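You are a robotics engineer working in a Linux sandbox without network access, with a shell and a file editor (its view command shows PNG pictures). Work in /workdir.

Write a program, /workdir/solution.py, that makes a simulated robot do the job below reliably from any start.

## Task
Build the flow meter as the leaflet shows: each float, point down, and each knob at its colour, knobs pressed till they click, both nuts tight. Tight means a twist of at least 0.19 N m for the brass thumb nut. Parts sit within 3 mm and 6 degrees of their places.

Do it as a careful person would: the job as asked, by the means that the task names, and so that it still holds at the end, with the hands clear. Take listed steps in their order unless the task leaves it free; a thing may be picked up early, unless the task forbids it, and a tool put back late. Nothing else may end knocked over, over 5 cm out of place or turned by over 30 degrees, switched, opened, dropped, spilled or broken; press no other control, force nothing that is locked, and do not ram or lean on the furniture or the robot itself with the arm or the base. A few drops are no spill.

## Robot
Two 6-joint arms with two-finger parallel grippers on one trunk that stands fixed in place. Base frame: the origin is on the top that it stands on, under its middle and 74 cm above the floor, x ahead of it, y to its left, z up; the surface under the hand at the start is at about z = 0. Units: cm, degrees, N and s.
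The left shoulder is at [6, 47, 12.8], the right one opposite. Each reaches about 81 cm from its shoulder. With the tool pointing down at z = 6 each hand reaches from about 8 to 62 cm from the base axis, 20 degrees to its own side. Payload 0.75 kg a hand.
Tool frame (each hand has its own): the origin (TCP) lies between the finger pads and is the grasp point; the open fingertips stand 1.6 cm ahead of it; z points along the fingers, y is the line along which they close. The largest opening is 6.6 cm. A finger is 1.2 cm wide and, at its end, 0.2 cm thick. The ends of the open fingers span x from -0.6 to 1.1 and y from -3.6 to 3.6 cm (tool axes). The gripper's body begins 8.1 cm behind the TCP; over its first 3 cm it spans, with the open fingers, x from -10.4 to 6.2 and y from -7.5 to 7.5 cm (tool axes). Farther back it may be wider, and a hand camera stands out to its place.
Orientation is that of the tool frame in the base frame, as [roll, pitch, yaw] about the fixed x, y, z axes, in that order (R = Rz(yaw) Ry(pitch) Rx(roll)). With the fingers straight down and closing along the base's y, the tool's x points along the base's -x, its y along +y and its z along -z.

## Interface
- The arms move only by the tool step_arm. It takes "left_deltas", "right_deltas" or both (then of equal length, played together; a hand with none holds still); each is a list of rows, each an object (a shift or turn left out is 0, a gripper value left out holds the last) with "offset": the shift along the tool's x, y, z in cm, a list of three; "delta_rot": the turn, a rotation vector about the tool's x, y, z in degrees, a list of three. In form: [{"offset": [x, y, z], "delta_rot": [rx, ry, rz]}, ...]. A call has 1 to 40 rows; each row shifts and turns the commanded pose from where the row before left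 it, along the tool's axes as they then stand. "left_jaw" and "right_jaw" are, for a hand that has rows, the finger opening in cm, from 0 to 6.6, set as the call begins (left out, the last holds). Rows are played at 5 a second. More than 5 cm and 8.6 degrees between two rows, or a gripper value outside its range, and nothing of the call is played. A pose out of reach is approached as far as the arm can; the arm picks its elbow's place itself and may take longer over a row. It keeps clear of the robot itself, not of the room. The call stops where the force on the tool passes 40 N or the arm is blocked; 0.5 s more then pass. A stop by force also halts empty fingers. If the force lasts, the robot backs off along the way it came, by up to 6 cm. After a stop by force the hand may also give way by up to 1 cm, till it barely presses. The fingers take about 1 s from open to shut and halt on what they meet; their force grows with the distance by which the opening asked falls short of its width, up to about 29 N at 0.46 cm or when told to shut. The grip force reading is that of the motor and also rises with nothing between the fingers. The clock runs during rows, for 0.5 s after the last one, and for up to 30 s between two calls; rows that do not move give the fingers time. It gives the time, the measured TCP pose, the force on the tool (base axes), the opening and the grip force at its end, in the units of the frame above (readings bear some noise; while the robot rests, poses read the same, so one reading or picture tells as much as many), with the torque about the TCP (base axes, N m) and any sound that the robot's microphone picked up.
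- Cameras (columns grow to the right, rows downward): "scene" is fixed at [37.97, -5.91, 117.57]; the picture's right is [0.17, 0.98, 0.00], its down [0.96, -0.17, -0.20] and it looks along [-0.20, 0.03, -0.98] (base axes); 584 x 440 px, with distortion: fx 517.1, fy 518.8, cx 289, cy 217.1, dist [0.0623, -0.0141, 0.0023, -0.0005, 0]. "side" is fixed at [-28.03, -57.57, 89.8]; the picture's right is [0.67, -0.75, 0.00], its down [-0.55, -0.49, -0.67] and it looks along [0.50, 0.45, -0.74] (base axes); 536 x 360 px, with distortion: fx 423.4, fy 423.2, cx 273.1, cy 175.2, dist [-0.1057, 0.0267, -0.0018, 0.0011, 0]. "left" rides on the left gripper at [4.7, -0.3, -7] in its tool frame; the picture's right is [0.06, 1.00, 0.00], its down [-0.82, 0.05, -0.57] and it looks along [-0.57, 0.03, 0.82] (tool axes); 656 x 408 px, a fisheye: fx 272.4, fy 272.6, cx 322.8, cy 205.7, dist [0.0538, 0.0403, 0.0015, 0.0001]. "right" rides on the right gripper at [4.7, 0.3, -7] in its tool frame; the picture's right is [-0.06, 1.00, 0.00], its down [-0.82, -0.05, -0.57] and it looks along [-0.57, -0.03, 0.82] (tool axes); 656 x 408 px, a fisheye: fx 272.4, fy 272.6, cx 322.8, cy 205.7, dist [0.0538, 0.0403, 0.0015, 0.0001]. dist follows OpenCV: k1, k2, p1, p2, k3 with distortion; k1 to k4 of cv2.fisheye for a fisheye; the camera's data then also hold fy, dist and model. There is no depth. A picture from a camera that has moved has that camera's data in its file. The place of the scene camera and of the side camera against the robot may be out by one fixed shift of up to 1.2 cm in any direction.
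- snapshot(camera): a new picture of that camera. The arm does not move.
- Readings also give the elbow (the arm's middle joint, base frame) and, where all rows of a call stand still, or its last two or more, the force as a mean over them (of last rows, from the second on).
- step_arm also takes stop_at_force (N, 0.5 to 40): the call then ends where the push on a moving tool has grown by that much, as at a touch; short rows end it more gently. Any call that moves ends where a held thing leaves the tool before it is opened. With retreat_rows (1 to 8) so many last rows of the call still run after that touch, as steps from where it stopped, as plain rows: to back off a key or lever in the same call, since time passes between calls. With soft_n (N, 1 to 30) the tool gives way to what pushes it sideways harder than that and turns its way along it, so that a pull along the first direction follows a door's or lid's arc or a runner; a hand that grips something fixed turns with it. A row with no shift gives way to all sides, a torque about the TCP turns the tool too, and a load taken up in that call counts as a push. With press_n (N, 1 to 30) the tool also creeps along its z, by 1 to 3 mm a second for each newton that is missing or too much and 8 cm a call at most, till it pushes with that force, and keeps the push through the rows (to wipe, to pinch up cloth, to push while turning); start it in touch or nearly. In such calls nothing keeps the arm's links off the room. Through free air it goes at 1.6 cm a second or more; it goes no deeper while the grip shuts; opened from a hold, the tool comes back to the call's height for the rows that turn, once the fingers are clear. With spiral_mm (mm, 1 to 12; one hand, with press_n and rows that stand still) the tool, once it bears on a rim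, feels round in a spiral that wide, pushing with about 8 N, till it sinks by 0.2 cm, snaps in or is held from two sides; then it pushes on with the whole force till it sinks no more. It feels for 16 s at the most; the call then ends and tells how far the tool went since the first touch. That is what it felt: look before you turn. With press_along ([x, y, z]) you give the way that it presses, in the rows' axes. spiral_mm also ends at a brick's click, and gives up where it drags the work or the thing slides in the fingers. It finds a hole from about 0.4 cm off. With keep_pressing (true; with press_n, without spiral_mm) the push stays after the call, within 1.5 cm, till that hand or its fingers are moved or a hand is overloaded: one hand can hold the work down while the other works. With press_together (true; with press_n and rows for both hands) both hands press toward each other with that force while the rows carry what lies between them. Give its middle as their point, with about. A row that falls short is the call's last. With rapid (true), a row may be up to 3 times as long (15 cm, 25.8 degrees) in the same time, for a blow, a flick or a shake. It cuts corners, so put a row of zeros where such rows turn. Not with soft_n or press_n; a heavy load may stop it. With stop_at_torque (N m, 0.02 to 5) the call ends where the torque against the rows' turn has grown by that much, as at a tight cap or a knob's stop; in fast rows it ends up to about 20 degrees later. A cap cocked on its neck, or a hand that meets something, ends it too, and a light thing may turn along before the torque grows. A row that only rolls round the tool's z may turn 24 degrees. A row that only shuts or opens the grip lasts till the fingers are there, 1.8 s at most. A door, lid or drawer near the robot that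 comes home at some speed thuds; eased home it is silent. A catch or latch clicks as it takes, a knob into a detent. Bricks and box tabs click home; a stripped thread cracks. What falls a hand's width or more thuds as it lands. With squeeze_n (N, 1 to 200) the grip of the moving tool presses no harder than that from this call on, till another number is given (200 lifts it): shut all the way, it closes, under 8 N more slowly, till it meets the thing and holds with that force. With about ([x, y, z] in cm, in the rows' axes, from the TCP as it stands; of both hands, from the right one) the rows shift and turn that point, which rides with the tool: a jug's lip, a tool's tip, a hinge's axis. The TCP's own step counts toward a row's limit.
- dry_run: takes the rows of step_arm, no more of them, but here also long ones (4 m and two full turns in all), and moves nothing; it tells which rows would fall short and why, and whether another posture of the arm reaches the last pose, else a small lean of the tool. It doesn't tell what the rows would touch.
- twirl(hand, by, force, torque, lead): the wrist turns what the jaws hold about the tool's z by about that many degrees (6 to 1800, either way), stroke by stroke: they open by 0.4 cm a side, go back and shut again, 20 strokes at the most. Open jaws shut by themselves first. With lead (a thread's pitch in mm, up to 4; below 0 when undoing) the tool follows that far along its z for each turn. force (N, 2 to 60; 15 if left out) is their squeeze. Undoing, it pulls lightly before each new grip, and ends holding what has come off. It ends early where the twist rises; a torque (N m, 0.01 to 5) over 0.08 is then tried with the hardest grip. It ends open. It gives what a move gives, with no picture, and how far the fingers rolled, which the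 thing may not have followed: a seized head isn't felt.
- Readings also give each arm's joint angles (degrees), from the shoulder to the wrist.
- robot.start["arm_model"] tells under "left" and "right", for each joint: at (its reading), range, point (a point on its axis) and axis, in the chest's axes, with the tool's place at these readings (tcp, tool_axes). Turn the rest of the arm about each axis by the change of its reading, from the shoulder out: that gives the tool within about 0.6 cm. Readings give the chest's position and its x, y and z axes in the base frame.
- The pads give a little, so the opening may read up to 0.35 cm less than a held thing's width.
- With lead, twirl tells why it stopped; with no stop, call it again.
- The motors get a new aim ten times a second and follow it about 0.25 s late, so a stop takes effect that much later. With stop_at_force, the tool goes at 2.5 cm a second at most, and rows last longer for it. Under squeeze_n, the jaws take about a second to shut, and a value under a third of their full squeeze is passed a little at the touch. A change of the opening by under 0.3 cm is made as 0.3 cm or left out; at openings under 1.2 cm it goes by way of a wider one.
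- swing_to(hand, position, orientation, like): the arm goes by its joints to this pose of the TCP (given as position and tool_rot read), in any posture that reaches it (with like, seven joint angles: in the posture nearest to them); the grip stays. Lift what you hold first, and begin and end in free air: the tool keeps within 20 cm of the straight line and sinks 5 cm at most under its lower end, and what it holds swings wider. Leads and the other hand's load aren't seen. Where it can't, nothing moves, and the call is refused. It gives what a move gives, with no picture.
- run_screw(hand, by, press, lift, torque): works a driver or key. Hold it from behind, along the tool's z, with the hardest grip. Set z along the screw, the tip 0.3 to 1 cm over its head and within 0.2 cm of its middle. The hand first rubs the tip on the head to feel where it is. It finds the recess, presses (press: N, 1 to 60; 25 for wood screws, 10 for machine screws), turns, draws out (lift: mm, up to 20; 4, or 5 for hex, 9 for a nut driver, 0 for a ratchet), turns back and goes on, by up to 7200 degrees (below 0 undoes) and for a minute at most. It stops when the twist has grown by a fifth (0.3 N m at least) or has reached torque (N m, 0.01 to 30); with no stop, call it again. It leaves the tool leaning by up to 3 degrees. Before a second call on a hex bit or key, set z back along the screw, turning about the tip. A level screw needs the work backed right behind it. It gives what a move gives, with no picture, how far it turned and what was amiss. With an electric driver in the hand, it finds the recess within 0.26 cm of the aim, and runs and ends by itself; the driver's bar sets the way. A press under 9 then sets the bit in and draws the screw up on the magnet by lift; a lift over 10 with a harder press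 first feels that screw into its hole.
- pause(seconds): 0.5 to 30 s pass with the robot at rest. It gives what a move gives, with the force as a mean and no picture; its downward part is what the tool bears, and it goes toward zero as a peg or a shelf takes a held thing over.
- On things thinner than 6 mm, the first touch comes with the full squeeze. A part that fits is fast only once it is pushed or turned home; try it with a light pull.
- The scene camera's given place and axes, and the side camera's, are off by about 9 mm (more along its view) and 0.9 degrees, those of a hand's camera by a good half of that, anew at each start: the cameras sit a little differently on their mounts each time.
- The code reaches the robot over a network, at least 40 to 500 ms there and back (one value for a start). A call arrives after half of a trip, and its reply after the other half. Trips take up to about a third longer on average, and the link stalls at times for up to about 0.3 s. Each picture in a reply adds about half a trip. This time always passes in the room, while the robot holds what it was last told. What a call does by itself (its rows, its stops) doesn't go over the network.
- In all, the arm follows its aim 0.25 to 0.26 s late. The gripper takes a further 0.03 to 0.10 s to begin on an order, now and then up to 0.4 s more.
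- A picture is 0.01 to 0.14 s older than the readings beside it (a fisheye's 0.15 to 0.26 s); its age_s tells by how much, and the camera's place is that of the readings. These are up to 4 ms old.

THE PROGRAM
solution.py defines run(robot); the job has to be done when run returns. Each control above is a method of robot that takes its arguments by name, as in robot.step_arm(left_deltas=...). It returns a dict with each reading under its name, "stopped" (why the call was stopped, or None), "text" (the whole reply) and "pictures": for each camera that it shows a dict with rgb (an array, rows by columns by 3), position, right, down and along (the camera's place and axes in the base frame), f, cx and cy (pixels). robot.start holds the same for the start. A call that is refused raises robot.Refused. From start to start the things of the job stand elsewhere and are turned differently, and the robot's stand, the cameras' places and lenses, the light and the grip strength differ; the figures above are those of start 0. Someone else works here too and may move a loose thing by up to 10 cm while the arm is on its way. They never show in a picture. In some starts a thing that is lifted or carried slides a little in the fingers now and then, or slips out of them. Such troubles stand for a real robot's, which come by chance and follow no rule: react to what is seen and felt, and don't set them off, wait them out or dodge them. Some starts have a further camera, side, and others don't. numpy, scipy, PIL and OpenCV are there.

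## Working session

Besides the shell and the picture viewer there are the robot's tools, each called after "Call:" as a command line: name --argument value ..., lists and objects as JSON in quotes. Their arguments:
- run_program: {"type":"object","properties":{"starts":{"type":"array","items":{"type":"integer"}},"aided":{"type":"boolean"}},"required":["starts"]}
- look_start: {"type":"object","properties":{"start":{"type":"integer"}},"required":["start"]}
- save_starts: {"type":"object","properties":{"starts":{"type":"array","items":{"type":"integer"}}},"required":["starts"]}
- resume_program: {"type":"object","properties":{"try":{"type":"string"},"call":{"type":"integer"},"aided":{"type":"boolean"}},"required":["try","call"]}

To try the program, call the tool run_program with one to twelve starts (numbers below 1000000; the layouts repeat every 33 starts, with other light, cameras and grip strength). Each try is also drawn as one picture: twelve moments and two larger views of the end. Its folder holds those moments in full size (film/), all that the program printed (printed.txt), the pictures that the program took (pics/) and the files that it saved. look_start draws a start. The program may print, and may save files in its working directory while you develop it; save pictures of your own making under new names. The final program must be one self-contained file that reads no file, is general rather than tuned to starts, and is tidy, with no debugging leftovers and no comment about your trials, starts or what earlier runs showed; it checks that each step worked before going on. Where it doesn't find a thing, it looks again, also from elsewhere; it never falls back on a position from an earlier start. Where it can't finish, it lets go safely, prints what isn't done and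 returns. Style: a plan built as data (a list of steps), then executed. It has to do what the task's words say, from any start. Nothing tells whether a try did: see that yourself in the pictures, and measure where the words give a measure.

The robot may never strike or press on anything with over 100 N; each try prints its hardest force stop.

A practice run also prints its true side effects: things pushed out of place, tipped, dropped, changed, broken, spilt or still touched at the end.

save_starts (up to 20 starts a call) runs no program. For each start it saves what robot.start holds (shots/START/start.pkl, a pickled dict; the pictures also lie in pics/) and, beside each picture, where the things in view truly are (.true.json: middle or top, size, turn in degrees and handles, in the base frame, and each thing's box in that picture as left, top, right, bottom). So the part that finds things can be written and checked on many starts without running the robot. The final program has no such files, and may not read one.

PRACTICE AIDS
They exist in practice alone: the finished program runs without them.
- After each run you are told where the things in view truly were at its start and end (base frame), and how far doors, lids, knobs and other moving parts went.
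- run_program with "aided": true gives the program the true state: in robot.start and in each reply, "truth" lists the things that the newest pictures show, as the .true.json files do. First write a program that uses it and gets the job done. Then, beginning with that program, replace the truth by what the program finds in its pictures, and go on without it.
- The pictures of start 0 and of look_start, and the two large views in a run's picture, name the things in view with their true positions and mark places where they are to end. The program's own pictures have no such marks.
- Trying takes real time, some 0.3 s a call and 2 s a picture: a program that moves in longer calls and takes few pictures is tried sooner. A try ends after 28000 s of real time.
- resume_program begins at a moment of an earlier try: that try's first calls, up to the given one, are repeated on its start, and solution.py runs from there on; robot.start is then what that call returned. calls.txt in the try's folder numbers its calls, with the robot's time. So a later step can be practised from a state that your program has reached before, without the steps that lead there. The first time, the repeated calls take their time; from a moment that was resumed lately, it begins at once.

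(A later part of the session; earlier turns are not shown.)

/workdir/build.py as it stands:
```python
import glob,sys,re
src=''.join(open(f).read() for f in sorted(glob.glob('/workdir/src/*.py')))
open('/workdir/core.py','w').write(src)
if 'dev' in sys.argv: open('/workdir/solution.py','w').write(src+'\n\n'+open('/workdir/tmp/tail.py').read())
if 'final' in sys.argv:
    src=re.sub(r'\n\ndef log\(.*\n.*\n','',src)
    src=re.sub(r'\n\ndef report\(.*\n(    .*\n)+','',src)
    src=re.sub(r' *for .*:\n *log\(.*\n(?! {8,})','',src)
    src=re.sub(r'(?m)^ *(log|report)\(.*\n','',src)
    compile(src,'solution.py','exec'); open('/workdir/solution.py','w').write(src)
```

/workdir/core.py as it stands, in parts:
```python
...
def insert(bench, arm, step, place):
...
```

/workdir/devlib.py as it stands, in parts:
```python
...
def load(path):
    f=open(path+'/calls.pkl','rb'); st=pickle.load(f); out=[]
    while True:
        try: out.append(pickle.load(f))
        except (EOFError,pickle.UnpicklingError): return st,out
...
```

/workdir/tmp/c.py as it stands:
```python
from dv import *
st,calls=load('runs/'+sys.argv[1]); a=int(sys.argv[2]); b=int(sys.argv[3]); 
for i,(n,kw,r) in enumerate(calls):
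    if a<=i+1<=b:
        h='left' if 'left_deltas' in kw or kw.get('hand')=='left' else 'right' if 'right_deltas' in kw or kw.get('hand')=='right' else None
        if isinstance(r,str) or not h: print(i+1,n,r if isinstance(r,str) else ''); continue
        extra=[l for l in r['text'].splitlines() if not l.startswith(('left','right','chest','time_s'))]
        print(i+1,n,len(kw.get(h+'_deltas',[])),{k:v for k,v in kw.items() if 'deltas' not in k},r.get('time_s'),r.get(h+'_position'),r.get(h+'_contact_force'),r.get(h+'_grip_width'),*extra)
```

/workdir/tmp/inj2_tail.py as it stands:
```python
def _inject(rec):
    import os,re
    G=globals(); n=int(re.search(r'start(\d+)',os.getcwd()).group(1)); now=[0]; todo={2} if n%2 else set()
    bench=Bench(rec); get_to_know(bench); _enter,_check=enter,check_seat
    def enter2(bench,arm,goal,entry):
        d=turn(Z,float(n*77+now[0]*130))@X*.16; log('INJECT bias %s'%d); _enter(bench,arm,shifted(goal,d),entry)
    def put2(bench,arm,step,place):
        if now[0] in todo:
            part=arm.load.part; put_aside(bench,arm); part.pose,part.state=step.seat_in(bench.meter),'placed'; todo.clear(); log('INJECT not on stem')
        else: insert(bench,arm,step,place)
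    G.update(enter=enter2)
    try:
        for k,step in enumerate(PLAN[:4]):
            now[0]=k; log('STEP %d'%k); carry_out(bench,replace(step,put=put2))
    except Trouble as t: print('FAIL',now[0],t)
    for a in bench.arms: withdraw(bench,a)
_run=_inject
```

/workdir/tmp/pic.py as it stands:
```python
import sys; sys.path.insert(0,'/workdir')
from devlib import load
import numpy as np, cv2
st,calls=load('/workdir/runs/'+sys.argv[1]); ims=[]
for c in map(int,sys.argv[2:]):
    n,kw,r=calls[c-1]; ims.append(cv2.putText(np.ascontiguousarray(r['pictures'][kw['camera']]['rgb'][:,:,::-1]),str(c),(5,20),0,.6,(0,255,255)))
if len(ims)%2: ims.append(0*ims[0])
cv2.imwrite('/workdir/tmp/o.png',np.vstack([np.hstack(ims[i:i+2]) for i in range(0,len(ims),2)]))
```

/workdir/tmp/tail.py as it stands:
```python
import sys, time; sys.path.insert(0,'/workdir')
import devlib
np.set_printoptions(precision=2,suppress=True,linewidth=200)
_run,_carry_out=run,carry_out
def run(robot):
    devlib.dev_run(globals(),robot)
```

Call:
run_program --starts '[235,246,249,252,255,258]' --aided true

```text
start 235: the program ran to its end; ended at 235 s after 106 calls; force stops 0; side effects: none; picture: runs/044_start235/film.png
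truly, at the start (base frame, cm): flow tube middle [41.0, 31.5, 5.1], turned -86.0 degrees; red float middle [35.6, 25.6, 2.6], turned -86.0 degrees; outlet stopper middle [29.4, 11.0, 2.9], turned 115.0 degrees; flow tube middle [41.4, 26.0, 5.1], turned -86.0 degrees; yellow float middle [24.6, 24.3, 1.1], turned -89.0 degrees; outlet stopper middle [28.1, -10.3, 2.9], turned 77.0 degrees; flow tube middle [41.7, 20.5, 5.1], turned -86.0 degrees; blue float middle [24.9, 33.8, 1.1], turned 63.0 degrees; outlet stopper middle [40.8, -44.8, 2.3], turned 40.0 degrees; spacer sleeve middle [36.4, -18.1, 4.9], turned -91.0 degrees; spacer sleeve middle [36.3, -35.7, 4.9], turned -91.0 degrees; backing plate middle [40.1, -26.9, 5.3], turned -91.0 degrees; head bar middle [11.8, -25.1, 0.8], turned 122.0 degrees; red valve knob middle [28.4, 17.6, 0.9], turned -27.0 degrees; yellow valve knob middle [34.1, 41.8, 0.9], turned 109.0 degrees; blue valve knob middle [8.5, 12.9, 0.9], turned -78.0 degrees
truly, at the end (base frame, cm): flow tube middle [41.0, 31.5, 5.1], turned -86.0 degrees; red float middle [35.6, 25.6, 2.6], turned -86.0 degrees; outlet stopper middle [29.4, 11.0, 2.9], turned 115.0 degrees; flow tube middle [41.4, 26.0, 5.1], turned -86.0 degrees; yellow float middle [24.6, 24.3, 1.1], turned -89.0 degrees; outlet stopper middle [28.1, -10.3, 2.9], turned 77.0 degrees; flow tube middle [41.7, 20.5, 5.1], turned -86.0 degrees; blue float middle [24.9, 33.8, 1.1], turned 63.0 degrees; outlet stopper middle [40.8, -44.8, 2.3], turned 40.0 degrees; spacer sleeve middle [36.4, -18.1, 4.9], turned -91.0 degrees; spacer sleeve middle [36.3, -35.7, 4.9], turned -91.0 degrees; backing plate middle [40.1, -26.9, 5.3], turned -91.0 degrees; head bar middle [11.8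, -25.1, 0.8], turned 122.0 degrees; red valve knob middle [28.4, 17.6, 0.9], turned -27.0 degrees; yellow valve knob middle [34.1, 41.8, 0.9], turned 109.0 degrees; blue valve knob middle [8.5, 12.9, 0.9], turned -78.0 degrees
CRASH File "solution.py", line 2370, in _inject | now[0]=k; log('STEP %d'%k); carry_out(bench,replace(step,put=put2)) | File "/workdir/devlib.py", line 91, in carry_out | k=[i for i,s in enumerate(G['PLAN']) if s is step][0] | IndexError: list index out of range

start 246: the program ran to its end; ended at 234 s after 106 calls; force stops 0; side effects: none; picture: runs/044_start246/film.png
truly, at the start (base frame, cm): flow tube middle [35.8, 41.5, 5.1], turned -90.0 degrees; red float middle [27.2, 36.2, 1.1], turned -172.0 degrees; outlet stopper middle [18.5, -15.3, 2.3], turned 80.0 degrees; flow tube middle [35.8, 36.0, 5.1], turned -90.0 degrees; yellow float middle [26.0, 29.0, 1.1], turned 85.0 degrees; outlet stopper middle [18.1, -37.2, 2.3], turned -8.0 degrees; flow tube middle [35.8, 30.5, 5.1], turned -90.0 degrees; blue float middle [39.5, 37.8, 1.1], turned -12.0 degrees; outlet stopper middle [21.0, -9.1, 2.3], turned 67.0 degrees; spacer sleeve middle [36.6, -5.7, 4.9], turned -89.0 degrees; spacer sleeve middle [36.9, -23.3, 4.9], turned -89.0 degrees; backing plate middle [40.6, -14.4, 5.3], turned -89.0 degrees; head bar middle [13.0, -23.3, 0.8], turned 78.0 degrees; red valve knob middle [11.6, 18.4, 0.9], turned -107.0 degrees; yellow valve knob middle [19.2, 46.8, 0.9], turned -61.0 degrees; blue valve knob middle [19.3, 33.5, 0.9], turned -64.0 degrees
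truly, at the end (base frame, cm): flow tube middle [35.8, 41.5, 5.1], turned -90.0 degrees; red float middle [27.2, 36.2, 1.1], turned -172.0 degrees; outlet stopper middle [18.5, -15.3, 2.3], turned 80.0 degrees; flow tube middle [35.8, 36.0, 5.1], turned -90.0 degrees; yellow float middle [26.0, 29.0, 1.1], turned 85.0 degrees; outlet stopper middle [18.1, -37.2, 2.3], turned -8.0 degrees; flow tube middle [35.8, 30.5, 5.1], turned -90.0 degrees; blue float middle [39.5, 37.8, 1.1], turned -12.0 degrees; outlet stopper middle [21.0, -9.1, 2.3], turned 67.0 degrees; spacer sleeve middle [36.6, -5.7, 4.9], turned -89.0 degrees; spacer sleeve middle [36.9, -23.3, 4.9], turned -89.0 degrees; backing plate middle [40.6, -14.4, 5.3], turned -89.0 degrees; head bar middle [13.0, -23.3, 0.8], turned 78.0 degrees; red valve knob middle [11.6, 18.4, 0.9], turned -107.0 degrees; yellow valve knob middle [19.2, 46.8, 0.9], turned -61.0 degrees; blue valve knob middle [19.3, 33.5, 0.9], turned -64.0 degrees
CRASH File "solution.py", line 2370, in _inject | now[0]=k; log('STEP %d'%k); carry_out(bench,replace(step,put=put2)) | File "/workdir/devlib.py", line 91, in carry_out | k=[i for i,s in enumerate(G['PLAN']) if s is step][0] | IndexError: list index out of range

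start 249: the program ran to its end; ended at 251 s after 106 calls; force stops 0; side effects: none; picture: runs/044_start249/film.png
truly, at the start (base frame, cm): flow tube middle [43.6, 41.9, 5.1], turned -110.0 degrees; red float middle [25.4, 35.2, 1.1], turned -25.0 degrees; outlet stopper middle [29.5, -4.0, 2.3], turned 88.0 degrees; flow tube middle [41.7, 36.7, 5.1], turned -110.0 degrees; yellow float middle [25.8, 30.1, 1.1], turned 119.0 degrees; outlet stopper middle [28.5, -39.1, 2.3], turned 172.0 degrees; flow tube middle [39.9, 31.5, 5.1], turned -110.0 degrees; blue float middle [37.4, 47.5, 1.1], turned 31.0 degrees; outlet stopper middle [45.2, -10.1, 2.3], turned 33.0 degrees; spacer sleeve middle [36.0, -10.0, 4.9], turned -96.0 degrees; spacer sleeve middle [34.1, -27.5, 4.9], turned -96.0 degrees; backing plate middle [38.8, -19.1, 5.3], turned -96.0 degrees; head bar middle [16.9, -20.4, 0.8], turned 41.0 degrees; red valve knob middle [19.2, 18.7, 0.9], turned -36.0 degrees; yellow valve knob middle [21.6, 49.7, 0.9], turned -174.0 degrees; blue valve knob middle [23.3, 25.3, 0.9], turned 100.0 degrees
truly, at the end (base frame, cm): flow tube middle [43.6, 41.9, 5.1], turned -110.0 degrees; red float middle [25.4, 35.2, 1.1], turned -25.0 degrees; outlet stopper middle [29.5, -4.0, 2.3], turned 88.0 degrees; flow tube middle [41.7, 36.7, 5.1], turned -110.0 degrees; yellow float middle [25.8, 30.1, 1.1], turned 119.0 degrees; outlet stopper middle [28.5, -39.1, 2.3], turned 172.0 degrees; flow tube middle [39.9, 31.5, 5.1], turned -110.0 degrees; blue float middle [37.4, 47.5, 1.1], turned 31.0 degrees; outlet stopper middle [45.2, -10.1, 2.3], turned 33.0 degrees; spacer sleeve middle [36.0, -10.0, 4.9], turned -96.0 degrees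; spacer sleeve middle [34.1, -27.5, 4.9], turned -96.0 degrees; backing plate middle [38.8, -19.1, 5.3], turned -96.0 degrees; head bar middle [16.9, -20.4, 0.8], turned 41.0 degrees; red valve knob middle [19.2, 18.7, 0.9], turned -36.0 degrees; yellow valve knob middle [21.6, 49.7, 0.9], turned -174.0 degrees; blue valve knob middle [23.3, 25.3, 0.9], turned 100.0 degrees
CRASH File "solution.py", line 2370, in _inject | now[0]=k; log('STEP %d'%k); carry_out(bench,replace(step,put=put2)) | File "/workdir/devlib.py", line 91, in carry_out | k=[i for i,s in enumerate(G['PLAN']) if s is step][0] | IndexError: list index out of range

start 252: the program ran to its end; ended at 245 s after 106 calls; force stops 0; side effects: none; picture: runs/044_start252/film.png
truly, at the start (base frame, cm): flow tube middle [40.8, 43.8, 5.1], turned -96.0 degrees; red float middle [34.4, 39.0, 2.6], turned -96.0 degrees; outlet stopper middle [44.5, -7.2, 2.3], turned 49.0 degrees; flow tube middle [40.2, 38.4, 5.1], turned -96.0 degrees; yellow float middle [33.8, 33.6, 2.6], turned -96.0 degrees; outlet stopper middle [22.6, -40.8, 2.3], turned -22.0 degrees; flow tube middle [39.6, 32.9, 5.1], turned -96.0 degrees; blue float middle [30.1, 50.4, 1.1], turned 91.0 degrees; outlet stopper middle [15.6, -32.8, 2.3], turned -110.0 degrees; spacer sleeve middle [33.5, -12.2, 4.9], turned -93.0 degrees; spacer sleeve middle [32.5, -29.7, 4.9], turned -93.0 degrees; backing plate middle [36.8, -21.2, 5.3], turned -93.0 degrees; head bar middle [22.6, -18.0, 0.8], turned -95.0 degrees; red valve knob middle [15.4, 20.3, 0.9], turned 24.0 degrees; yellow valve knob middle [16.9, 38.6, 0.9], turned -26.0 degrees; blue valve knob middle [26.3, 31.8, 0.9], turned -75.0 degrees
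truly, at the end (base frame, cm): flow tube middle [40.8, 43.8, 5.1], turned -96.0 degrees; red float middle [34.4, 39.0, 2.6], turned -96.0 degrees; outlet stopper middle [44.5, -7.2, 2.3], turned 49.0 degrees; flow tube middle [40.2, 38.4, 5.1], turned -96.0 degrees; yellow float middle [33.8, 33.6, 2.6], turned -96.0 degrees; outlet stopper middle [22.6, -40.8, 2.3], turned -22.0 degrees; flow tube middle [39.6, 32.9, 5.1], turned -96.0 degrees; blue float middle [30.1, 50.4, 1.1], turned 91.0 degrees; outlet stopper middle [15.6, -32.8, 2.3], turned -110.0 degrees; spacer sleeve middle [33.5, -12.2, 4.9], turned -93.0 degrees; spacer sleeve middle [32.5, -29.7, 4.9], turned -93.0 degrees; backing plate middle [36.8, -21.2, 5.3], turned -93.0 degrees; head bar middle [22.6, -18.0, 0.8], turned -95.0 degrees; red valve knob middle [15.4, 20.3, 0.9], turned 24.0 degrees; yellow valve knob middle [16.9, 38.6, 0.9], turned -26.0 degrees; blue valve knob middle [26.3, 31.8, 0.9], turned -75.0 degrees
CRASH File "solution.py", line 2370, in _inject | now[0]=k; log('STEP %d'%k); carry_out(bench,replace(step,put=put2)) | File "/workdir/devlib.py", line 91, in carry_out | k=[i for i,s in enumerate(G['PLAN']) if s is step][0] | IndexError: list index out of range

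start 255: the program ran to its end; ended at 223 s after 106 calls; force stops 0; side effects: none; picture: runs/044_start255/film.png
truly, at the start (base frame, cm): flow tube middle [35.8, 41.5, 5.1], turned -90.0 degrees; red float middle [39.4, 37.1, 1.1], turned -177.0 degrees; outlet stopper middle [15.0, 5.8, 2.3], turned 80.0 degrees; flow tube middle [35.8, 36.0, 5.1], turned -90.0 degrees; yellow float middle [39.4, 33.9, 1.1], turned 172.0 degrees; outlet stopper middle [47.2, -16.1, 2.3], turned 124.0 degrees; flow tube middle [35.8, 30.5, 5.1], turned -90.0 degrees; blue float middle [40.2, 44.7, 1.1], turned -137.0 degrees; outlet stopper middle [8.6, -6.6, 2.3], turned 165.0 degrees; spacer sleeve middle [35.3, -7.1, 4.9], turned -88.0 degrees; spacer sleeve middle [36.0, -24.7, 4.9], turned -88.0 degrees; backing plate middle [39.5, -15.7, 5.3], turned -88.0 degrees; head bar middle [14.3, -13.6, 0.8], turned -138.0 degrees; red valve knob middle [40.8, 19.6, 0.9], turned 144.0 degrees; yellow valve knob middle [23.6, 41.2, 0.9], turned -84.0 degrees; blue valve knob middle [21.1, 31.1, 0.9], turned -64.0 degrees
truly, at the end (base frame, cm): flow tube middle [35.8, 41.5, 5.1], turned -90.0 degrees; red float middle [39.4, 37.1, 1.1], turned -177.0 degrees; outlet stopper middle [15.0, 5.8, 2.3], turned 80.0 degrees; flow tube middle [35.8, 36.0, 5.1], turned -90.0 degrees; yellow float middle [39.4, 33.9, 1.1], turned 172.0 degrees; outlet stopper middle [47.2, -16.1, 2.3], turned 124.0 degrees; flow tube middle [35.8, 30.5, 5.1], turned -90.0 degrees; blue float middle [40.2, 44.7, 1.1], turned -137.0 degrees; outlet stopper middle [8.6, -6.6, 2.3], turned 165.0 degrees; spacer sleeve middle [35.3, -7.1, 4.9], turned -88.0 degrees; spacer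 sleeve middle [36.0, -24.7, 4.9], turned -88.0 degrees; backing plate middle [39.5, -15.7, 5.3], turned -88.0 degrees; head bar middle [14.3, -13.6, 0.8], turned -138.0 degrees; red valve knob middle [40.8, 19.6, 0.9], turned 144.0 degrees; yellow valve knob middle [23.6, 41.2, 0.9], turned -84.0 degrees; blue valve knob middle [21.1, 31.1, 0.9], turned -64.0 degrees
CRASH File "solution.py", line 2370, in _inject | now[0]=k; log('STEP %d'%k); carry_out(bench,replace(step,put=put2)) | File "/workdir/devlib.py", line 91, in carry_out | k=[i for i,s in enumerate(G['PLAN']) if s is step][0] | IndexError: list index out of range

start 258: the program ran to its end; ended at 251 s after 107 calls; force stops 0; side effects: none; picture: runs/044_start258/film.png
truly, at the start (base frame, cm): flow tube middle [29.8, 32.8, 5.1], turned -89.0 degrees; red float middle [35.6, 23.8, 1.1], turned 143.0 degrees; outlet stopper middle [41.2, -29.3, 2.3], turned 98.0 degrees; flow tube middle [29.8, 27.3, 5.1], turned -89.0 degrees; yellow float middle [22.6, 15.0, 1.1], turned -139.0 degrees; outlet stopper middle [24.6, -14.0, 2.3], turned 74.0 degrees; flow tube middle [29.9, 21.8, 5.1], turned -89.0 degrees; blue float middle [24.0, 36.2, 1.1], turned 0.0 degrees; outlet stopper middle [39.9, -13.3, 2.3], turned 155.0 degrees; spacer sleeve middle [28.4, -20.5, 4.9], turned -83.0 degrees; spacer sleeve middle [30.5, -38.0, 4.9], turned -83.0 degrees; backing plate middle [33.3, -28.8, 5.3], turned -83.0 degrees; head bar middle [15.4, -12.3, 0.8], turned 89.0 degrees; red valve knob middle [16.3, 10.6, 0.9], turned -56.0 degrees; yellow valve knob middle [8.4, 28.6, 0.9], turned 31.0 degrees; blue valve knob middle [19.2, 30.5, 0.9], turned -85.0 degrees
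truly, at the end (base frame, cm): flow tube middle [29.8, 32.8, 5.1], turned -89.0 degrees; red float middle [35.6, 23.8, 1.1], turned 143.0 degrees; outlet stopper middle [41.2, -29.3, 2.3], turned 98.0 degrees; flow tube middle [29.8, 27.3, 5.1], turned -89.0 degrees; yellow float middle [22.6, 15.0, 1.1], turned -139.0 degrees; outlet stopper middle [24.6, -14.0, 2.3], turned 74.0 degrees; flow tube middle [29.9, 21.8, 5.1], turned -89.0 degrees; blue float middle [24.0, 36.2, 1.1], turned 0.0 degrees; outlet stopper middle [39.9, -13.3, 2.3], turned 155.0 degrees; spacer sleeve middle [28.4, -20.5, 4.9], turned -83.0 degrees; spacer sleeve middle [30.5, -38.0, 4.9], turned -83.0 degrees; backing plate middle [33.3, -28.8, 5.3], turned -83.0 degrees; head bar middle [15.4, -12.3, 0.8], turned 89.0 degrees; red valve knob middle [16.3, 10.6, 0.9], turned -56.0 degrees; yellow valve knob middle [8.4, 28.6, 0.9], turned 31.0 degrees; blue valve knob middle [19.2, 30.5, 0.9], turned -85.0 degrees
CRASH File "solution.py", line 2370, in _inject | now[0]=k; log('STEP %d'%k); carry_out(bench,replace(step,put=put2)) | File "/workdir/devlib.py", line 91, in carry_out | k=[i for i,s in enumerate(G['PLAN']) if s is step][0] | IndexError: list index out of range
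```

```bash
cd /workdir && sed -i "s/now\[0\]=k; log('STEP %d'%k); carry_out(bench,replace(step,put=put2))/now[0]=k; step.put=put2; carry_out(bench,step)/" tmp/inj2_tail.py && python3 build.py dev && cat tmp/inj2_tail.py >> solution.py && sed -n 86,112p devlib.py && grep -n "^class Step" -B2 solution.py
```

```text
            return NotImplemented
    class U(pickle.Unpickler):
        def persistent_load(s,k): return names[k]
    _G.update(G)
    def carry_out(bench,step):
        k=[i for i,s in enumerate(G['PLAN']) if s is step][0]
        with open('state_%.1f.pkl'%rec.last['time_s'],'wb') as g: P(g).dump((bench,k,rec.n+rec.base))
        log('STEP %d real %.0f'%(k,time.time()-t0)); G['_carry_out'](bench,step)
    G['carry_out']=carry_out
    init=G['Bench'].__init__
    def init2(s,r): init(s,r); B.append(s)
    G['Bench'].__init__=init2
    def go():
        if robot.start['time_s']<1: return G['_run'](rec)
        k=re.search(r'start(\d+)',os.getcwd()).group(1); best=None
        for p in sorted(glob.glob('/workdir/runs/*_start%s/state_*.pkl'%k)):
            if abs(float(p.split('state_')[1][:-4])-robot.start['time_s'])<4:
                try: b,e,n=U(open(p,'rb')).load()
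                except Exception: continue
                d=max(np.abs(np.array(robot.start[a.side+'_position'])-a.reading[:3,3]).max() for a in b.arms)
                if best is None or d<=best[0]: best=(d,p,b,e,n)
        d,p,b,e,rec.base=best; print('resumed',round(d,2),p[-30:]); b.robot=rec; B.append(b)
        for a in b.arms: a.robot=rec; a.read(robot.start)
        if 'dev_main' in G: return G['dev_main'](b,e)
        for step in G['PLAN'][e:G.get('LAST',99)]: carry_out(b,step)
        [G["withdraw"](b,a) for a in b.arms]
    guarded(go); log('END real %.0f'%(time.time()-t0))
2135-
2136-@dataclass
2137:class Step:
```

Call:
run_program --starts '[235,246,249,252]' --aided true

```text
start 235: the program ran to its end; ended at 871 s after 488 calls; force stops 0; side effects: none; picture: runs/045_start235/film.png
truly, at the start (base frame, cm): flow tube middle [41.0, 31.5, 5.1], turned -86.0 degrees; red float middle [35.6, 25.6, 2.6], turned -86.0 degrees; outlet stopper middle [29.4, 11.0, 2.9], turned 115.0 degrees; flow tube middle [41.4, 26.0, 5.1], turned -86.0 degrees; yellow float middle [24.6, 24.3, 1.1], turned -89.0 degrees; outlet stopper middle [28.1, -10.3, 2.9], turned 77.0 degrees; flow tube middle [41.7, 20.5, 5.1], turned -86.0 degrees; blue float middle [24.9, 33.8, 1.1], turned 63.0 degrees; outlet stopper middle [40.8, -44.8, 2.3], turned 40.0 degrees; spacer sleeve middle [36.4, -18.1, 4.9], turned -91.0 degrees; spacer sleeve middle [36.3, -35.7, 4.9], turned -91.0 degrees; backing plate middle [40.1, -26.9, 5.3], turned -91.0 degrees; head bar middle [11.8, -25.1, 0.8], turned 122.0 degrees; red valve knob middle [28.4, 17.6, 0.9], turned -27.0 degrees; yellow valve knob middle [34.1, 41.8, 0.9], turned 109.0 degrees;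 blue valve knob middle [8.5, 12.9, 0.9], turned -78.0 degrees
truly, at the end (base frame, cm): flow tube middle [41.0, 31.5, 5.1], turned -86.0 degrees; red float middle [35.6, 25.6, 2.6], turned -86.0 degrees; outlet stopper middle [29.4, 11.0, 2.9], turned 115.0 degrees; flow tube middle [41.4, 26.0, 5.1], turned -86.0 degrees; yellow float middle [24.6, 24.3, 1.1], turned -89.0 degrees; outlet stopper middle [28.1, -10.3, 2.9], turned 77.0 degrees; flow tube middle [41.7, 20.5, 5.1], turned -86.0 degrees; blue float middle [24.9, 33.8, 1.1], turned 63.0 degrees; outlet stopper middle [40.8, -44.8, 2.3], turned 40.0 degrees; spacer sleeve middle [32.0, 8.6, 7.7], turned -76.0 degrees; spacer sleeve middle [36.3, -35.7, 4.9], turned -90.0 degrees; backing plate middle [40.1, -26.9, 5.3], turned -90.0 degrees; head bar middle [11.8, -25.1, 0.8], turned 122.0 degrees; red valve knob middle [27.8, 4.6, 3.8], turned -87.0 degrees; yellow valve knob middle [27.8, 0.0, 3.8], turned 35.0 degrees; blue valve knob middle [27.8, -4.6, 3.8], turned 13.0 degrees
blue knob: the blue knob does not click
blue knob: the blue knob is not to be seen in its place

start 246: the program ran to its end; ended at 645 s after 381 calls; force stops 0; side effects: none; picture: runs/045_start246/film.png
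truly, at the start (base frame, cm): flow tube middle [35.8, 41.5, 5.1], turned -90.0 degrees; red float middle [27.2, 36.2, 1.1], turned -172.0 degrees; outlet stopper middle [18.5, -15.3, 2.3], turned 80.0 degrees; flow tube middle [35.8, 36.0, 5.1], turned -90.0 degrees; yellow float middle [26.0, 29.0, 1.1], turned 85.0 degrees; outlet stopper middle [18.1, -37.2, 2.3], turned -8.0 degrees; flow tube middle [35.8, 30.5, 5.1], turned -90.0 degrees; blue float middle [39.5, 37.8, 1.1], turned -12.0 degrees; outlet stopper middle [21.0, -9.1, 2.3], turned 67.0 degrees; spacer sleeve middle [36.6, -5.7, 4.9], turned -89.0 degrees; spacer sleeve middle [36.9, -23.3, 4.9], turned -89.0 degrees; backing plate middle [40.6, -14.4, 5.3], turned -89.0 degrees; head bar middle [13.0, -23.3, 0.8], turned 78.0 degrees; red valve knob middle [11.6, 18.4, 0.9], turned -107.0 degrees; yellow valve knob middle [19.2, 46.8, 0.9], turned -61.0 degrees; blue valve knob middle [19.3, 33.5, 0.9], turned -64.0 degrees
truly, at the end (base frame, cm): flow tube middle [35.8, 41.5, 5.1], turned -90.0 degrees; red float middle [27.2, 36.2, 1.1], turned -172.0 degrees; outlet stopper middle [18.5, -15.3, 2.3], turned 80.0 degrees; flow tube middle [35.8, 36.0, 5.1], turned -90.0 degrees; yellow float middle [26.0, 29.0, 1.1], turned 85.0 degrees; outlet stopper middle [18.1, -37.2, 2.3], turned -8.0 degrees; flow tube middle [35.8, 30.5, 5.1], turned -90.0 degrees; blue float middle [39.5, 37.8, 1.1], turned -12.0 degrees; outlet stopper middle [21.0, -9.1, 2.3], turned 67.0 degrees; spacer sleeve middle [32.0, 18.6, 7.7], turned -45.0 degrees; spacer sleeve middle [37.0, -23.2, 4.9], turned -89.0 degrees; backing plate middle [40.5, -14.3, 5.3], turned -89.0 degrees; head bar middle [13.0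, -23.3, 0.8], turned 78.0 degrees; red valve knob middle [27.8, 14.6, 3.8], turned -99.0 degrees; yellow valve knob middle [27.8, 10.0, 3.8], turned -106.0 degrees; blue valve knob middle [27.8, 5.4, 3.8], turned -94.0 degrees
red knob: the red knob is not where it was

start 249: the program ran to its end; ended at 952 s after 535 calls; force stops 0; side effects: none; picture: runs/045_start249/film.png
truly, at the start (base frame, cm): flow tube middle [43.6, 41.9, 5.1], turned -110.0 degrees; red float middle [25.4, 35.2, 1.1], turned -25.0 degrees; outlet stopper middle [29.5, -4.0, 2.3], turned 88.0 degrees; flow tube middle [41.7, 36.7, 5.1], turned -110.0 degrees; yellow float middle [25.8, 30.1, 1.1], turned 119.0 degrees; outlet stopper middle [28.5, -39.1, 2.3], turned 172.0 degrees; flow tube middle [39.9, 31.5, 5.1], turned -110.0 degrees; blue float middle [37.4, 47.5, 1.1], turned 31.0 degrees; outlet stopper middle [45.2, -10.1, 2.3], turned 33.0 degrees; spacer sleeve middle [36.0, -10.0, 4.9], turned -96.0 degrees; spacer sleeve middle [34.1, -27.5, 4.9], turned -96.0 degrees; backing plate middle [38.8, -19.1, 5.3], turned -96.0 degrees; head bar middle [16.9, -20.4, 0.8], turned 41.0 degrees; red valve knob middle [19.2, 18.7, 0.9], turned -36.0 degrees; yellow valve knob middle [21.6, 49.7, 0.9], turned -174.0 degrees; blue valve knob middle [23.3, 25.3, 0.9], turned 100.0 degrees
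truly, at the end (base frame, cm): flow tube middle [43.6, 41.9, 5.1], turned -110.0 degrees; red float middle [25.4, 35.2, 1.1], turned -25.0 degrees; outlet stopper middle [29.5, -4.0, 2.3], turned 88.0 degrees; flow tube middle [41.7, 36.7, 5.1], turned -110.0 degrees; yellow float middle [25.8, 30.1, 1.1], turned 119.0 degrees; outlet stopper middle [28.5, -39.1, 2.3], turned 172.0 degrees; flow tube middle [39.9, 31.5, 5.1], turned -110.0 degrees; blue float middle [37.4, 47.5, 1.1], turned 31.0 degrees; outlet stopper middle [45.2, -10.1, 2.3], turned 33.0 degrees; spacer sleeve middle [32.0, 18.6, 7.7], turned -71.0 degrees; spacer sleeve middle [34.1, -27.5, 4.9], turned -96.0 degrees; backing plate middle [38.8, -19.1, 5.3], turned -96.0 degrees; head bar middle [16.9, -20.4, 0.8], turned 41.0 degrees; red valve knob middle [27.8, 14.6, 3.8], turned -65.0 degrees; yellow valve knob middle [27.8, 10.0, 3.8], turned 141.0 degrees; blue valve knob middle [27.8, 5.4, 3.8], turned 89.0 degrees
blue knob: the blue knob does not click
blue knob: the blue knob is not to be seen in its place
blue knob: the blue knob does not go in

start 252: the program ran to its end; ended at 1254 s after 678 calls; force stops 0; side effects: none; picture: runs/045_start252/film.png
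truly, at the start (base frame, cm): flow tube middle [40.8, 43.8, 5.1], turned -96.0 degrees; red float middle [34.4, 39.0, 2.6], turned -96.0 degrees; outlet stopper middle [44.5, -7.2, 2.3], turned 49.0 degrees; flow tube middle [40.2, 38.4, 5.1], turned -96.0 degrees; yellow float middle [33.8, 33.6, 2.6], turned -96.0 degrees; outlet stopper middle [22.6, -40.8, 2.3], turned -22.0 degrees; flow tube middle [39.6, 32.9, 5.1], turned -96.0 degrees; blue float middle [30.1, 50.4, 1.1], turned 91.0 degrees; outlet stopper middle [15.6, -32.8, 2.3], turned -110.0 degrees; spacer sleeve middle [33.5, -12.2, 4.9], turned -93.0 degrees; spacer sleeve middle [32.5, -29.7, 4.9], turned -93.0 degrees; backing plate middle [36.8, -21.2, 5.3], turned -93.0 degrees; head bar middle [22.6, -18.0, 0.8], turned -95.0 degrees; red valve knob middle [15.4, 20.3, 0.9], turned 24.0 degrees; yellow valve knob middle [16.9, 38.6, 0.9], turned -26.0 degrees; blue valve knob middle [26.3, 31.8, 0.9], turned -75.0 degrees
truly, at the end (base frame, cm): flow tube middle [40.8, 43.8, 5.1], turned -96.0 degrees; red float middle [34.4, 39.0, 2.6], turned -96.0 degrees; outlet stopper middle [44.5, -7.2, 2.3], turned 49.0 degrees; flow tube middle [40.2, 38.4, 5.1], turned -96.0 degrees; yellow float middle [33.8, 33.6, 2.6], turned -96.0 degrees; outlet stopper middle [22.6, -40.8, 2.3], turned -22.0 degrees; flow tube middle [39.6, 32.9, 5.1], turned -96.0 degrees; blue float middle [30.1, 50.4, 1.1], turned 91.0 degrees; outlet stopper middle [15.6, -32.8, 2.3], turned -110.0 degrees; spacer sleeve middle [32.0, 18.6, 7.7], turned -70.0 degrees; spacer sleeve middle [32.5, -29.7, 4.9], turned -93.0 degrees; backing plate middle [36.8, -21.2, 5.3], turned -93.0 degrees; head bar middle [22.6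, -18.0, 0.8], turned -95.0 degrees; red valve knob middle [27.8, 14.6, 3.8], turned 12.0 degrees; yellow valve knob middle [27.8, 10.0, 3.8], turned -122.0 degrees; blue valve knob middle [27.8, 5.4, 3.8], turned -166.0 degrees
blue knob: the blue knob does not go in
blue knob: the blue knob is not to be seen in its place
blue knob: the blue knob is the other way round
blue knob: the blue knob is not where it was
```

```bash
cd /workdir && for s in 235 246 249 252; do echo -n "$s attempts: "; awk '/INJECT bias/{if(n)printf "%d ",n; n=0} /plunged/{n++} END{print n}' runs/045_start$s/log.txt; done; awk '/STEP 2/,/STEP 3/' runs/045_start252/log.txt | grep -v "  load\|stock [^b]\|stock blue fl\|settled\|meter" | cut -c1-135 | sed -n 5,60p
```

```text
235 attempts: 7 7 1 1
246 attempts: 3 2 5 1
249 attempts: 2 2 8 4 1
252 attempts: 4 1 8 6 3 1
 217   420   blue knob 0.86/38 [ 0.05  0.02  0.01 -0.01  0.    0.  ] | err [ 0.02 -0.22  0.01] tilt 0/0
 218   422   grip off [ 0.01  0.    0.03 -0.05 -0.18  0.06] width 1.88 force 29.8
 228   438 INJECT bias [-0.12 -0.11  0.  ]
 232   444   plunged [ 0.06 -0.1   0.98 -0.25 -0.13] F [-0.9, -1.3, 10.7] 1.88 
 233   445   borne 2.5 [ 0.06 -0.1   0.98 -0.25 -0.13] F [-0.3, 0.5, 9.3] 1.88 
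 241   455   plunged [ 0.16 -0.06  0.93 -0.14 -0.35] F [1.3, 0.0, 7.3] 1.88 
 242   456   borne 2.5 [ 0.16 -0.06  0.93 -0.14 -0.35] F [-1.3, 3.6, 8.7] 1.88 
 250   466   plunged [-0.08  0.09  0.97 -0.03 -0.13] F [0.1, 1.5, 11.1] 1.88 
 251   468   borne 2.5 [-0.07  0.09  0.97 -0.23 -0.33] F [0.9, -2.1, 11.0] 1.88 
 261   480   plunged [-0.18 -0.1   0.97 -0.04 -0.1 ] F [-0.1, -0.5, 10.3] 1.88 
 262   481   borne 2.5 [-0.18 -0.1   0.98 -0.04 -0.2 ] F [-1.2, 1.7, 8.0] 1.88 
 269   490   plunged [ 0.2   0.07  0.78 -0.21  0.01] F [0.0, -0.5, 7.9] 1.88 
 270   491   borne 2.5 [ 0.2   0.08  0.77 -0.21  0.01] F [1.4, -0.5, 8.8] 1.88 
 275   496   plunged [-0.09  0.09  0.94 -0.23 -0.13] F [0.3, -2.3, 11.9] 1.88 
 276   498   borne 2.5 [-0.09  0.08  0.94 -0.22 -0.23] F [0.2, 0.6, 11.1] 1.88 
 286   510   plunged [ 0.16 -0.16  0.94 -0.23 -0.38] F [1.4, -1.0, 10.6] 1.88 
 287   512   borne 2.5 [ 0.16 -0.16  0.94 -0.23 -0.38] F [-0.1, 0.1, 10.3] 1.88 
 299   527   plunged [-0.05  0.03  0.96 -0.24 -0.05] F [-1.5, 2.6, 9.0] 1.88 
 300   528   borne 2.5 [-0.05  0.02  0.96 -0.24 -0.05] F [-1.0, 2.5, 8.9] 1.88 
 303   530 TROUBLE blue knob: the blue knob does not go in
 314   552 INJECT bias [-0.12 -0.11  0.  ]
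 316   554   plunged [-0.04  0.12  0.97  0.55  0.2 ] F [0.7, -0.4, 13.3] 1.88 
 317   556   borne 2.5 [-0.04  0.11  0.96  0.55  0.2 ] F [0.3, -1.3, 13.1] 1.88 
 322   562   plunged [-0.06 -0.01  0.85  0.51  0.24] F [-0.2, 1.7, 11.2] 1.88 
 323   563   borne 2.5 [-0.05 -0.01  0.84  0.61  0.24] F [1.2, -1.2, 13.5] 1.88 
 331   573   plunged [-0.04 -0.02  0.87  0.38  0.15] F [1.3, -1.6, 9.3] 1.88 
 332   574   borne 2.5 [-0.05 -0.02  0.86  0.58  0.14] F [2.6, -2.1, 10.6] 1.88 
 338   581   plunged [0.2  0.03 1.02 0.29 0.12] F [-1.8, 0.8, 11.4] 1.88 
 339   582   borne 2.5 [0.2  0.03 1.02 0.3  0.22] F [-0.4, 1.7, 9.5] 1.88 
 345   590   plunged [-0.03  0.04  0.92  0.04  0.19] F [0.0, 0.1, 10.9] 1.88 
 346   591   borne 2.5 [-0.03  0.04  0.91  0.24  0.19] F [0.5, -0.4, 12.0] 1.88 
 355   602   plunged [-0.06 -0.04  0.45  0.11  0.04] F [2.2, -1.8, 3.0] 1.88 
 356   603   borne 2.5 [0.08 0.01 0.12 0.12 0.11] F [-0.6, -0.8, 4.2] 1.88 
 357   604   borne 2.5 [0.08 0.01 0.11 0.12 0.11] F [2.0, -0.5, 6.9] 1.88 
 357   604   release [0.08 0.01 0.11 0.12 0.11] F [2.0, -0.5, 6.9] 1.88 
 361   608   seat 0.13/5 [ 0.02 -0.13  0.05  0.51  0.07 -0.  ] | err [ 0.16 -0.34 -2.49] tilt 0/1
 365   620   seat 0.26/7 [ 0.02  0.01  0.16 -0.05  0.06  0.  ] | err [ 5.45 -4.5   2.92] tilt 0/90
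 368   627   seat 0.09/2 [-0.02  0.02  0.04 -0.04 -0.03  0.  ] | err [ 5.42 -4.49  2.8 ] tilt 0/90
 372   643   seat 0.08/3 [ 0.06 -0.06 -0.4   0.19  0.19  0.  ] | err [ 5.5  -4.57  2.36] tilt 0/90
 372   643 TROUBLE blue knob: the blue knob is not to be seen in its place
 439   768 stock blue knob loose [22.64 10.24  1.07] tilt 89 | err [-0.   -0.08  0.07] tilt 89/90
 441   790 blue knob left cost 12.8 final False lean 52 37 at [22.64 10.24  1.07] opening 3.4
 444   800   blue knob 0.91/40 [ 0.01 -0.05 -0.08  1.09  0.14  0.02] | err [ 0.08 -0.14  0.08] tilt 89/90
 444   800   way round 0.91/40 0.85/55 6.4
 444   800 TROUBLE blue knob: the blue knob is the other way round
 449   804 blue knob left cost 16.3 final False lean 2 0 at [22.85 10.19  1.09] opening 3.4
 452   819   blue knob 0.96/43 [ 0.    0.03 -0.05  0.65  0.2   0.01] | err [ 0.16 -0.12  0.09] tilt 92/90
 452   819   way round 0.96/43 0.88/39 -4.3
 461   830   blue knob 0.94/42 [-0.01 -0.02  0.02  0.03  0.27  0.  ] | err [ 0.17 -0.14  0.09] tilt 92/90
 462   832   grip off [-0.15 -0.    0.06 -0.01  0.16 -0.09] width 1.9 force 29.7
 474   848   borne 1.5 [-0.02  0.    0.1   0.08 -0.25] F [1.2, -1.0, 10.3] 1.9 
 474   848   down [-0.02  0.    0.1   0.08 -0.25] F [1.2, -1.0, 10.3] 1.9 
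 478   866 blue knob right cost 14.9 final False lean 52 38 at [10.  8.  1.] opening 2.9
 482   878   blue knob 0.00/0 [0. 0. 0. 0. 0. 0.] | err [ 6.06 -6.72  0.  ] tilt 90/90
 482   878 TROUBLE blue knob: the blue knob is not where it was
 552  1019 stock blue knob loose [ 3.91 14.43  1.08] tilt 89 | err [-0.03 -0.29  0.08] tilt 89/90
```

```bash
cd /workdir && python3 tmp/c.py 045_start252 354 362 | cut -c1-200; python3 tmp/pic.py 045_start252 348 361; grep -n "def release_opening" -A4 src/*.py; grep -n "def pick_opening" -A4 src/*.py
```

```text
354 step_arm 3 {} 600.3 [27.04, 5.57, 6.52] [0.1, -1.1, 3.2] 1.88
355 step_arm 4 {} 601.9 [27.16, 5.49, 5.64] [2.2, -1.8, 3.0] 1.88
356 step_arm 3 {} 603.2 [27.16, 5.52, 5.31] [-0.6, -0.8, 4.2] 1.88
357 step_arm 3 {} 604.5 [27.16, 5.52, 5.3] [2.0, -0.5, 6.9] 1.88
358 step_arm 1 {'left_jaw': 2.7} 605.6 [27.11, 5.66, 4.95] [0.2, -1.8, 2.5] 2.67
359 step_arm 4 {} 607.2 [26.92, 5.93, 7.43] [0.0, 0.2, -3.3] 2.67
360 pause 
361 snapshot 
362 step_arm 40 {} 617.5 [16.79, 13.41, 16.02] [0.7, -5.1, 1.3] 2.67
src/70_grips.py:59:def release_opening(shape):
src/70_grips.py-60-    return max(shape.width + 0.7, 1.3)
src/70_grips.py-61-
src/70_grips.py-62-
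src/70_grips.py-63-def hold_costs(bench, arm, part, place, grips, opening, rise):
src/70_grips.py:55:def pick_opening(shape, cramped=False):
src/70_grips.py-56-    return min(shape.width + (0.9 if cramped else 1.4), WIDE_OPEN)
src/70_grips.py-57-
src/70_grips.py-58-
src/70_grips.py-59-def release_opening(shape):Traceback (most recent call last):
  File "/workdir/tmp/pic.py", line 6, in <module>
    n,kw,r=calls[c-1]; ims.append(cv2.putText(np.ascontiguousarray(r['pictures'][kw['camera']]['rgb'][:,:,::-1]),str(c),(5,20),0,.6,(0,255,255)))
                                                                                 ~~^^^^^^^^^^
KeyError: 'camera'
```

View /workdir/tmp/o.png

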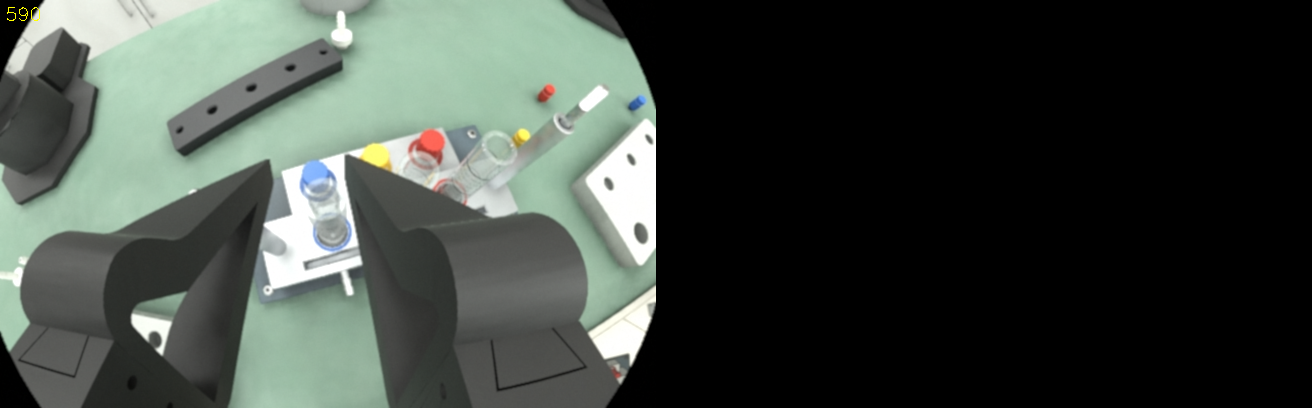

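```bash
cd /workdir && python3 tmp/pic.py 045_start252 349 361; python3 - <<'E'
import sys; sys.path.insert(0,'/workdir')
from devlib import load
st,calls=load('/workdir/runs/045_start252')
for i in range(353,363):
    n,kw,r=calls[i]
    t=[(x['centre'],x.get('tilt')) for x in r.get('truth') or [] if 'blue' in x['name'] and 'knob' in x['name']]
    print(i+1,n,r.get('left_tool_rot'),r.get('left_gripper_force'),t)
print(calls[358][1])
E
```

```text
354 step_arm [178.1, 5.6, 20.8] 29.9 [([27.7, 5.5, 5.1], 1)]
355 step_arm [178.0, 5.5, 20.9] 29.6 [([27.8, 5.4, 4.2], 1)]
356 step_arm [178.0, 5.4, 21.0] 30.1 [([27.8, 5.4, 3.9], 1)]
357 step_arm [178.0, 5.4, 21.0] 29.9 [([27.8, 5.4, 3.9], 1)]
358 step_arm [178.5, 5.5, 21.0] 0.2 [([27.8, 5.4, 3.9], 0)]
359 step_arm [179.3, 5.7, 20.6] 0.0 [([27.8, 5.6, 6.2], 0)]
360 pause [179.3, 5.7, 20.6] 0.0 [([27.8, 5.5, 6.3], 1)]
361 snapshot None None [([27.8, 5.5, 6.3], 1)]
362 step_arm [-178.1, 34.2, 153.9] 0.0 [([22.5, 9.8, 1.0], 90)]
363 step_arm [-175.5, 34.9, 157.5] 0.1 [([22.5, 9.8, 1.0], 90)]
{'left_deltas': [{'offset': [-0.13, 0.38, -1.83], 'delta_rot': [-1.25, 0.13, 0.43]}, {'offset': [-0.1, 0.01, -0.75], 'delta_rot': [-0.0, -0.06, 0.14]}, {'offset': [-0.1, 0.02, -0.75], 'delta_rot': [-0.0, -0.05, 0.14]}, {'offset': [-0.09, 0.01, -0.74], 'delta_rot': [-0.0, -0.05, 0.13]}]}
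```

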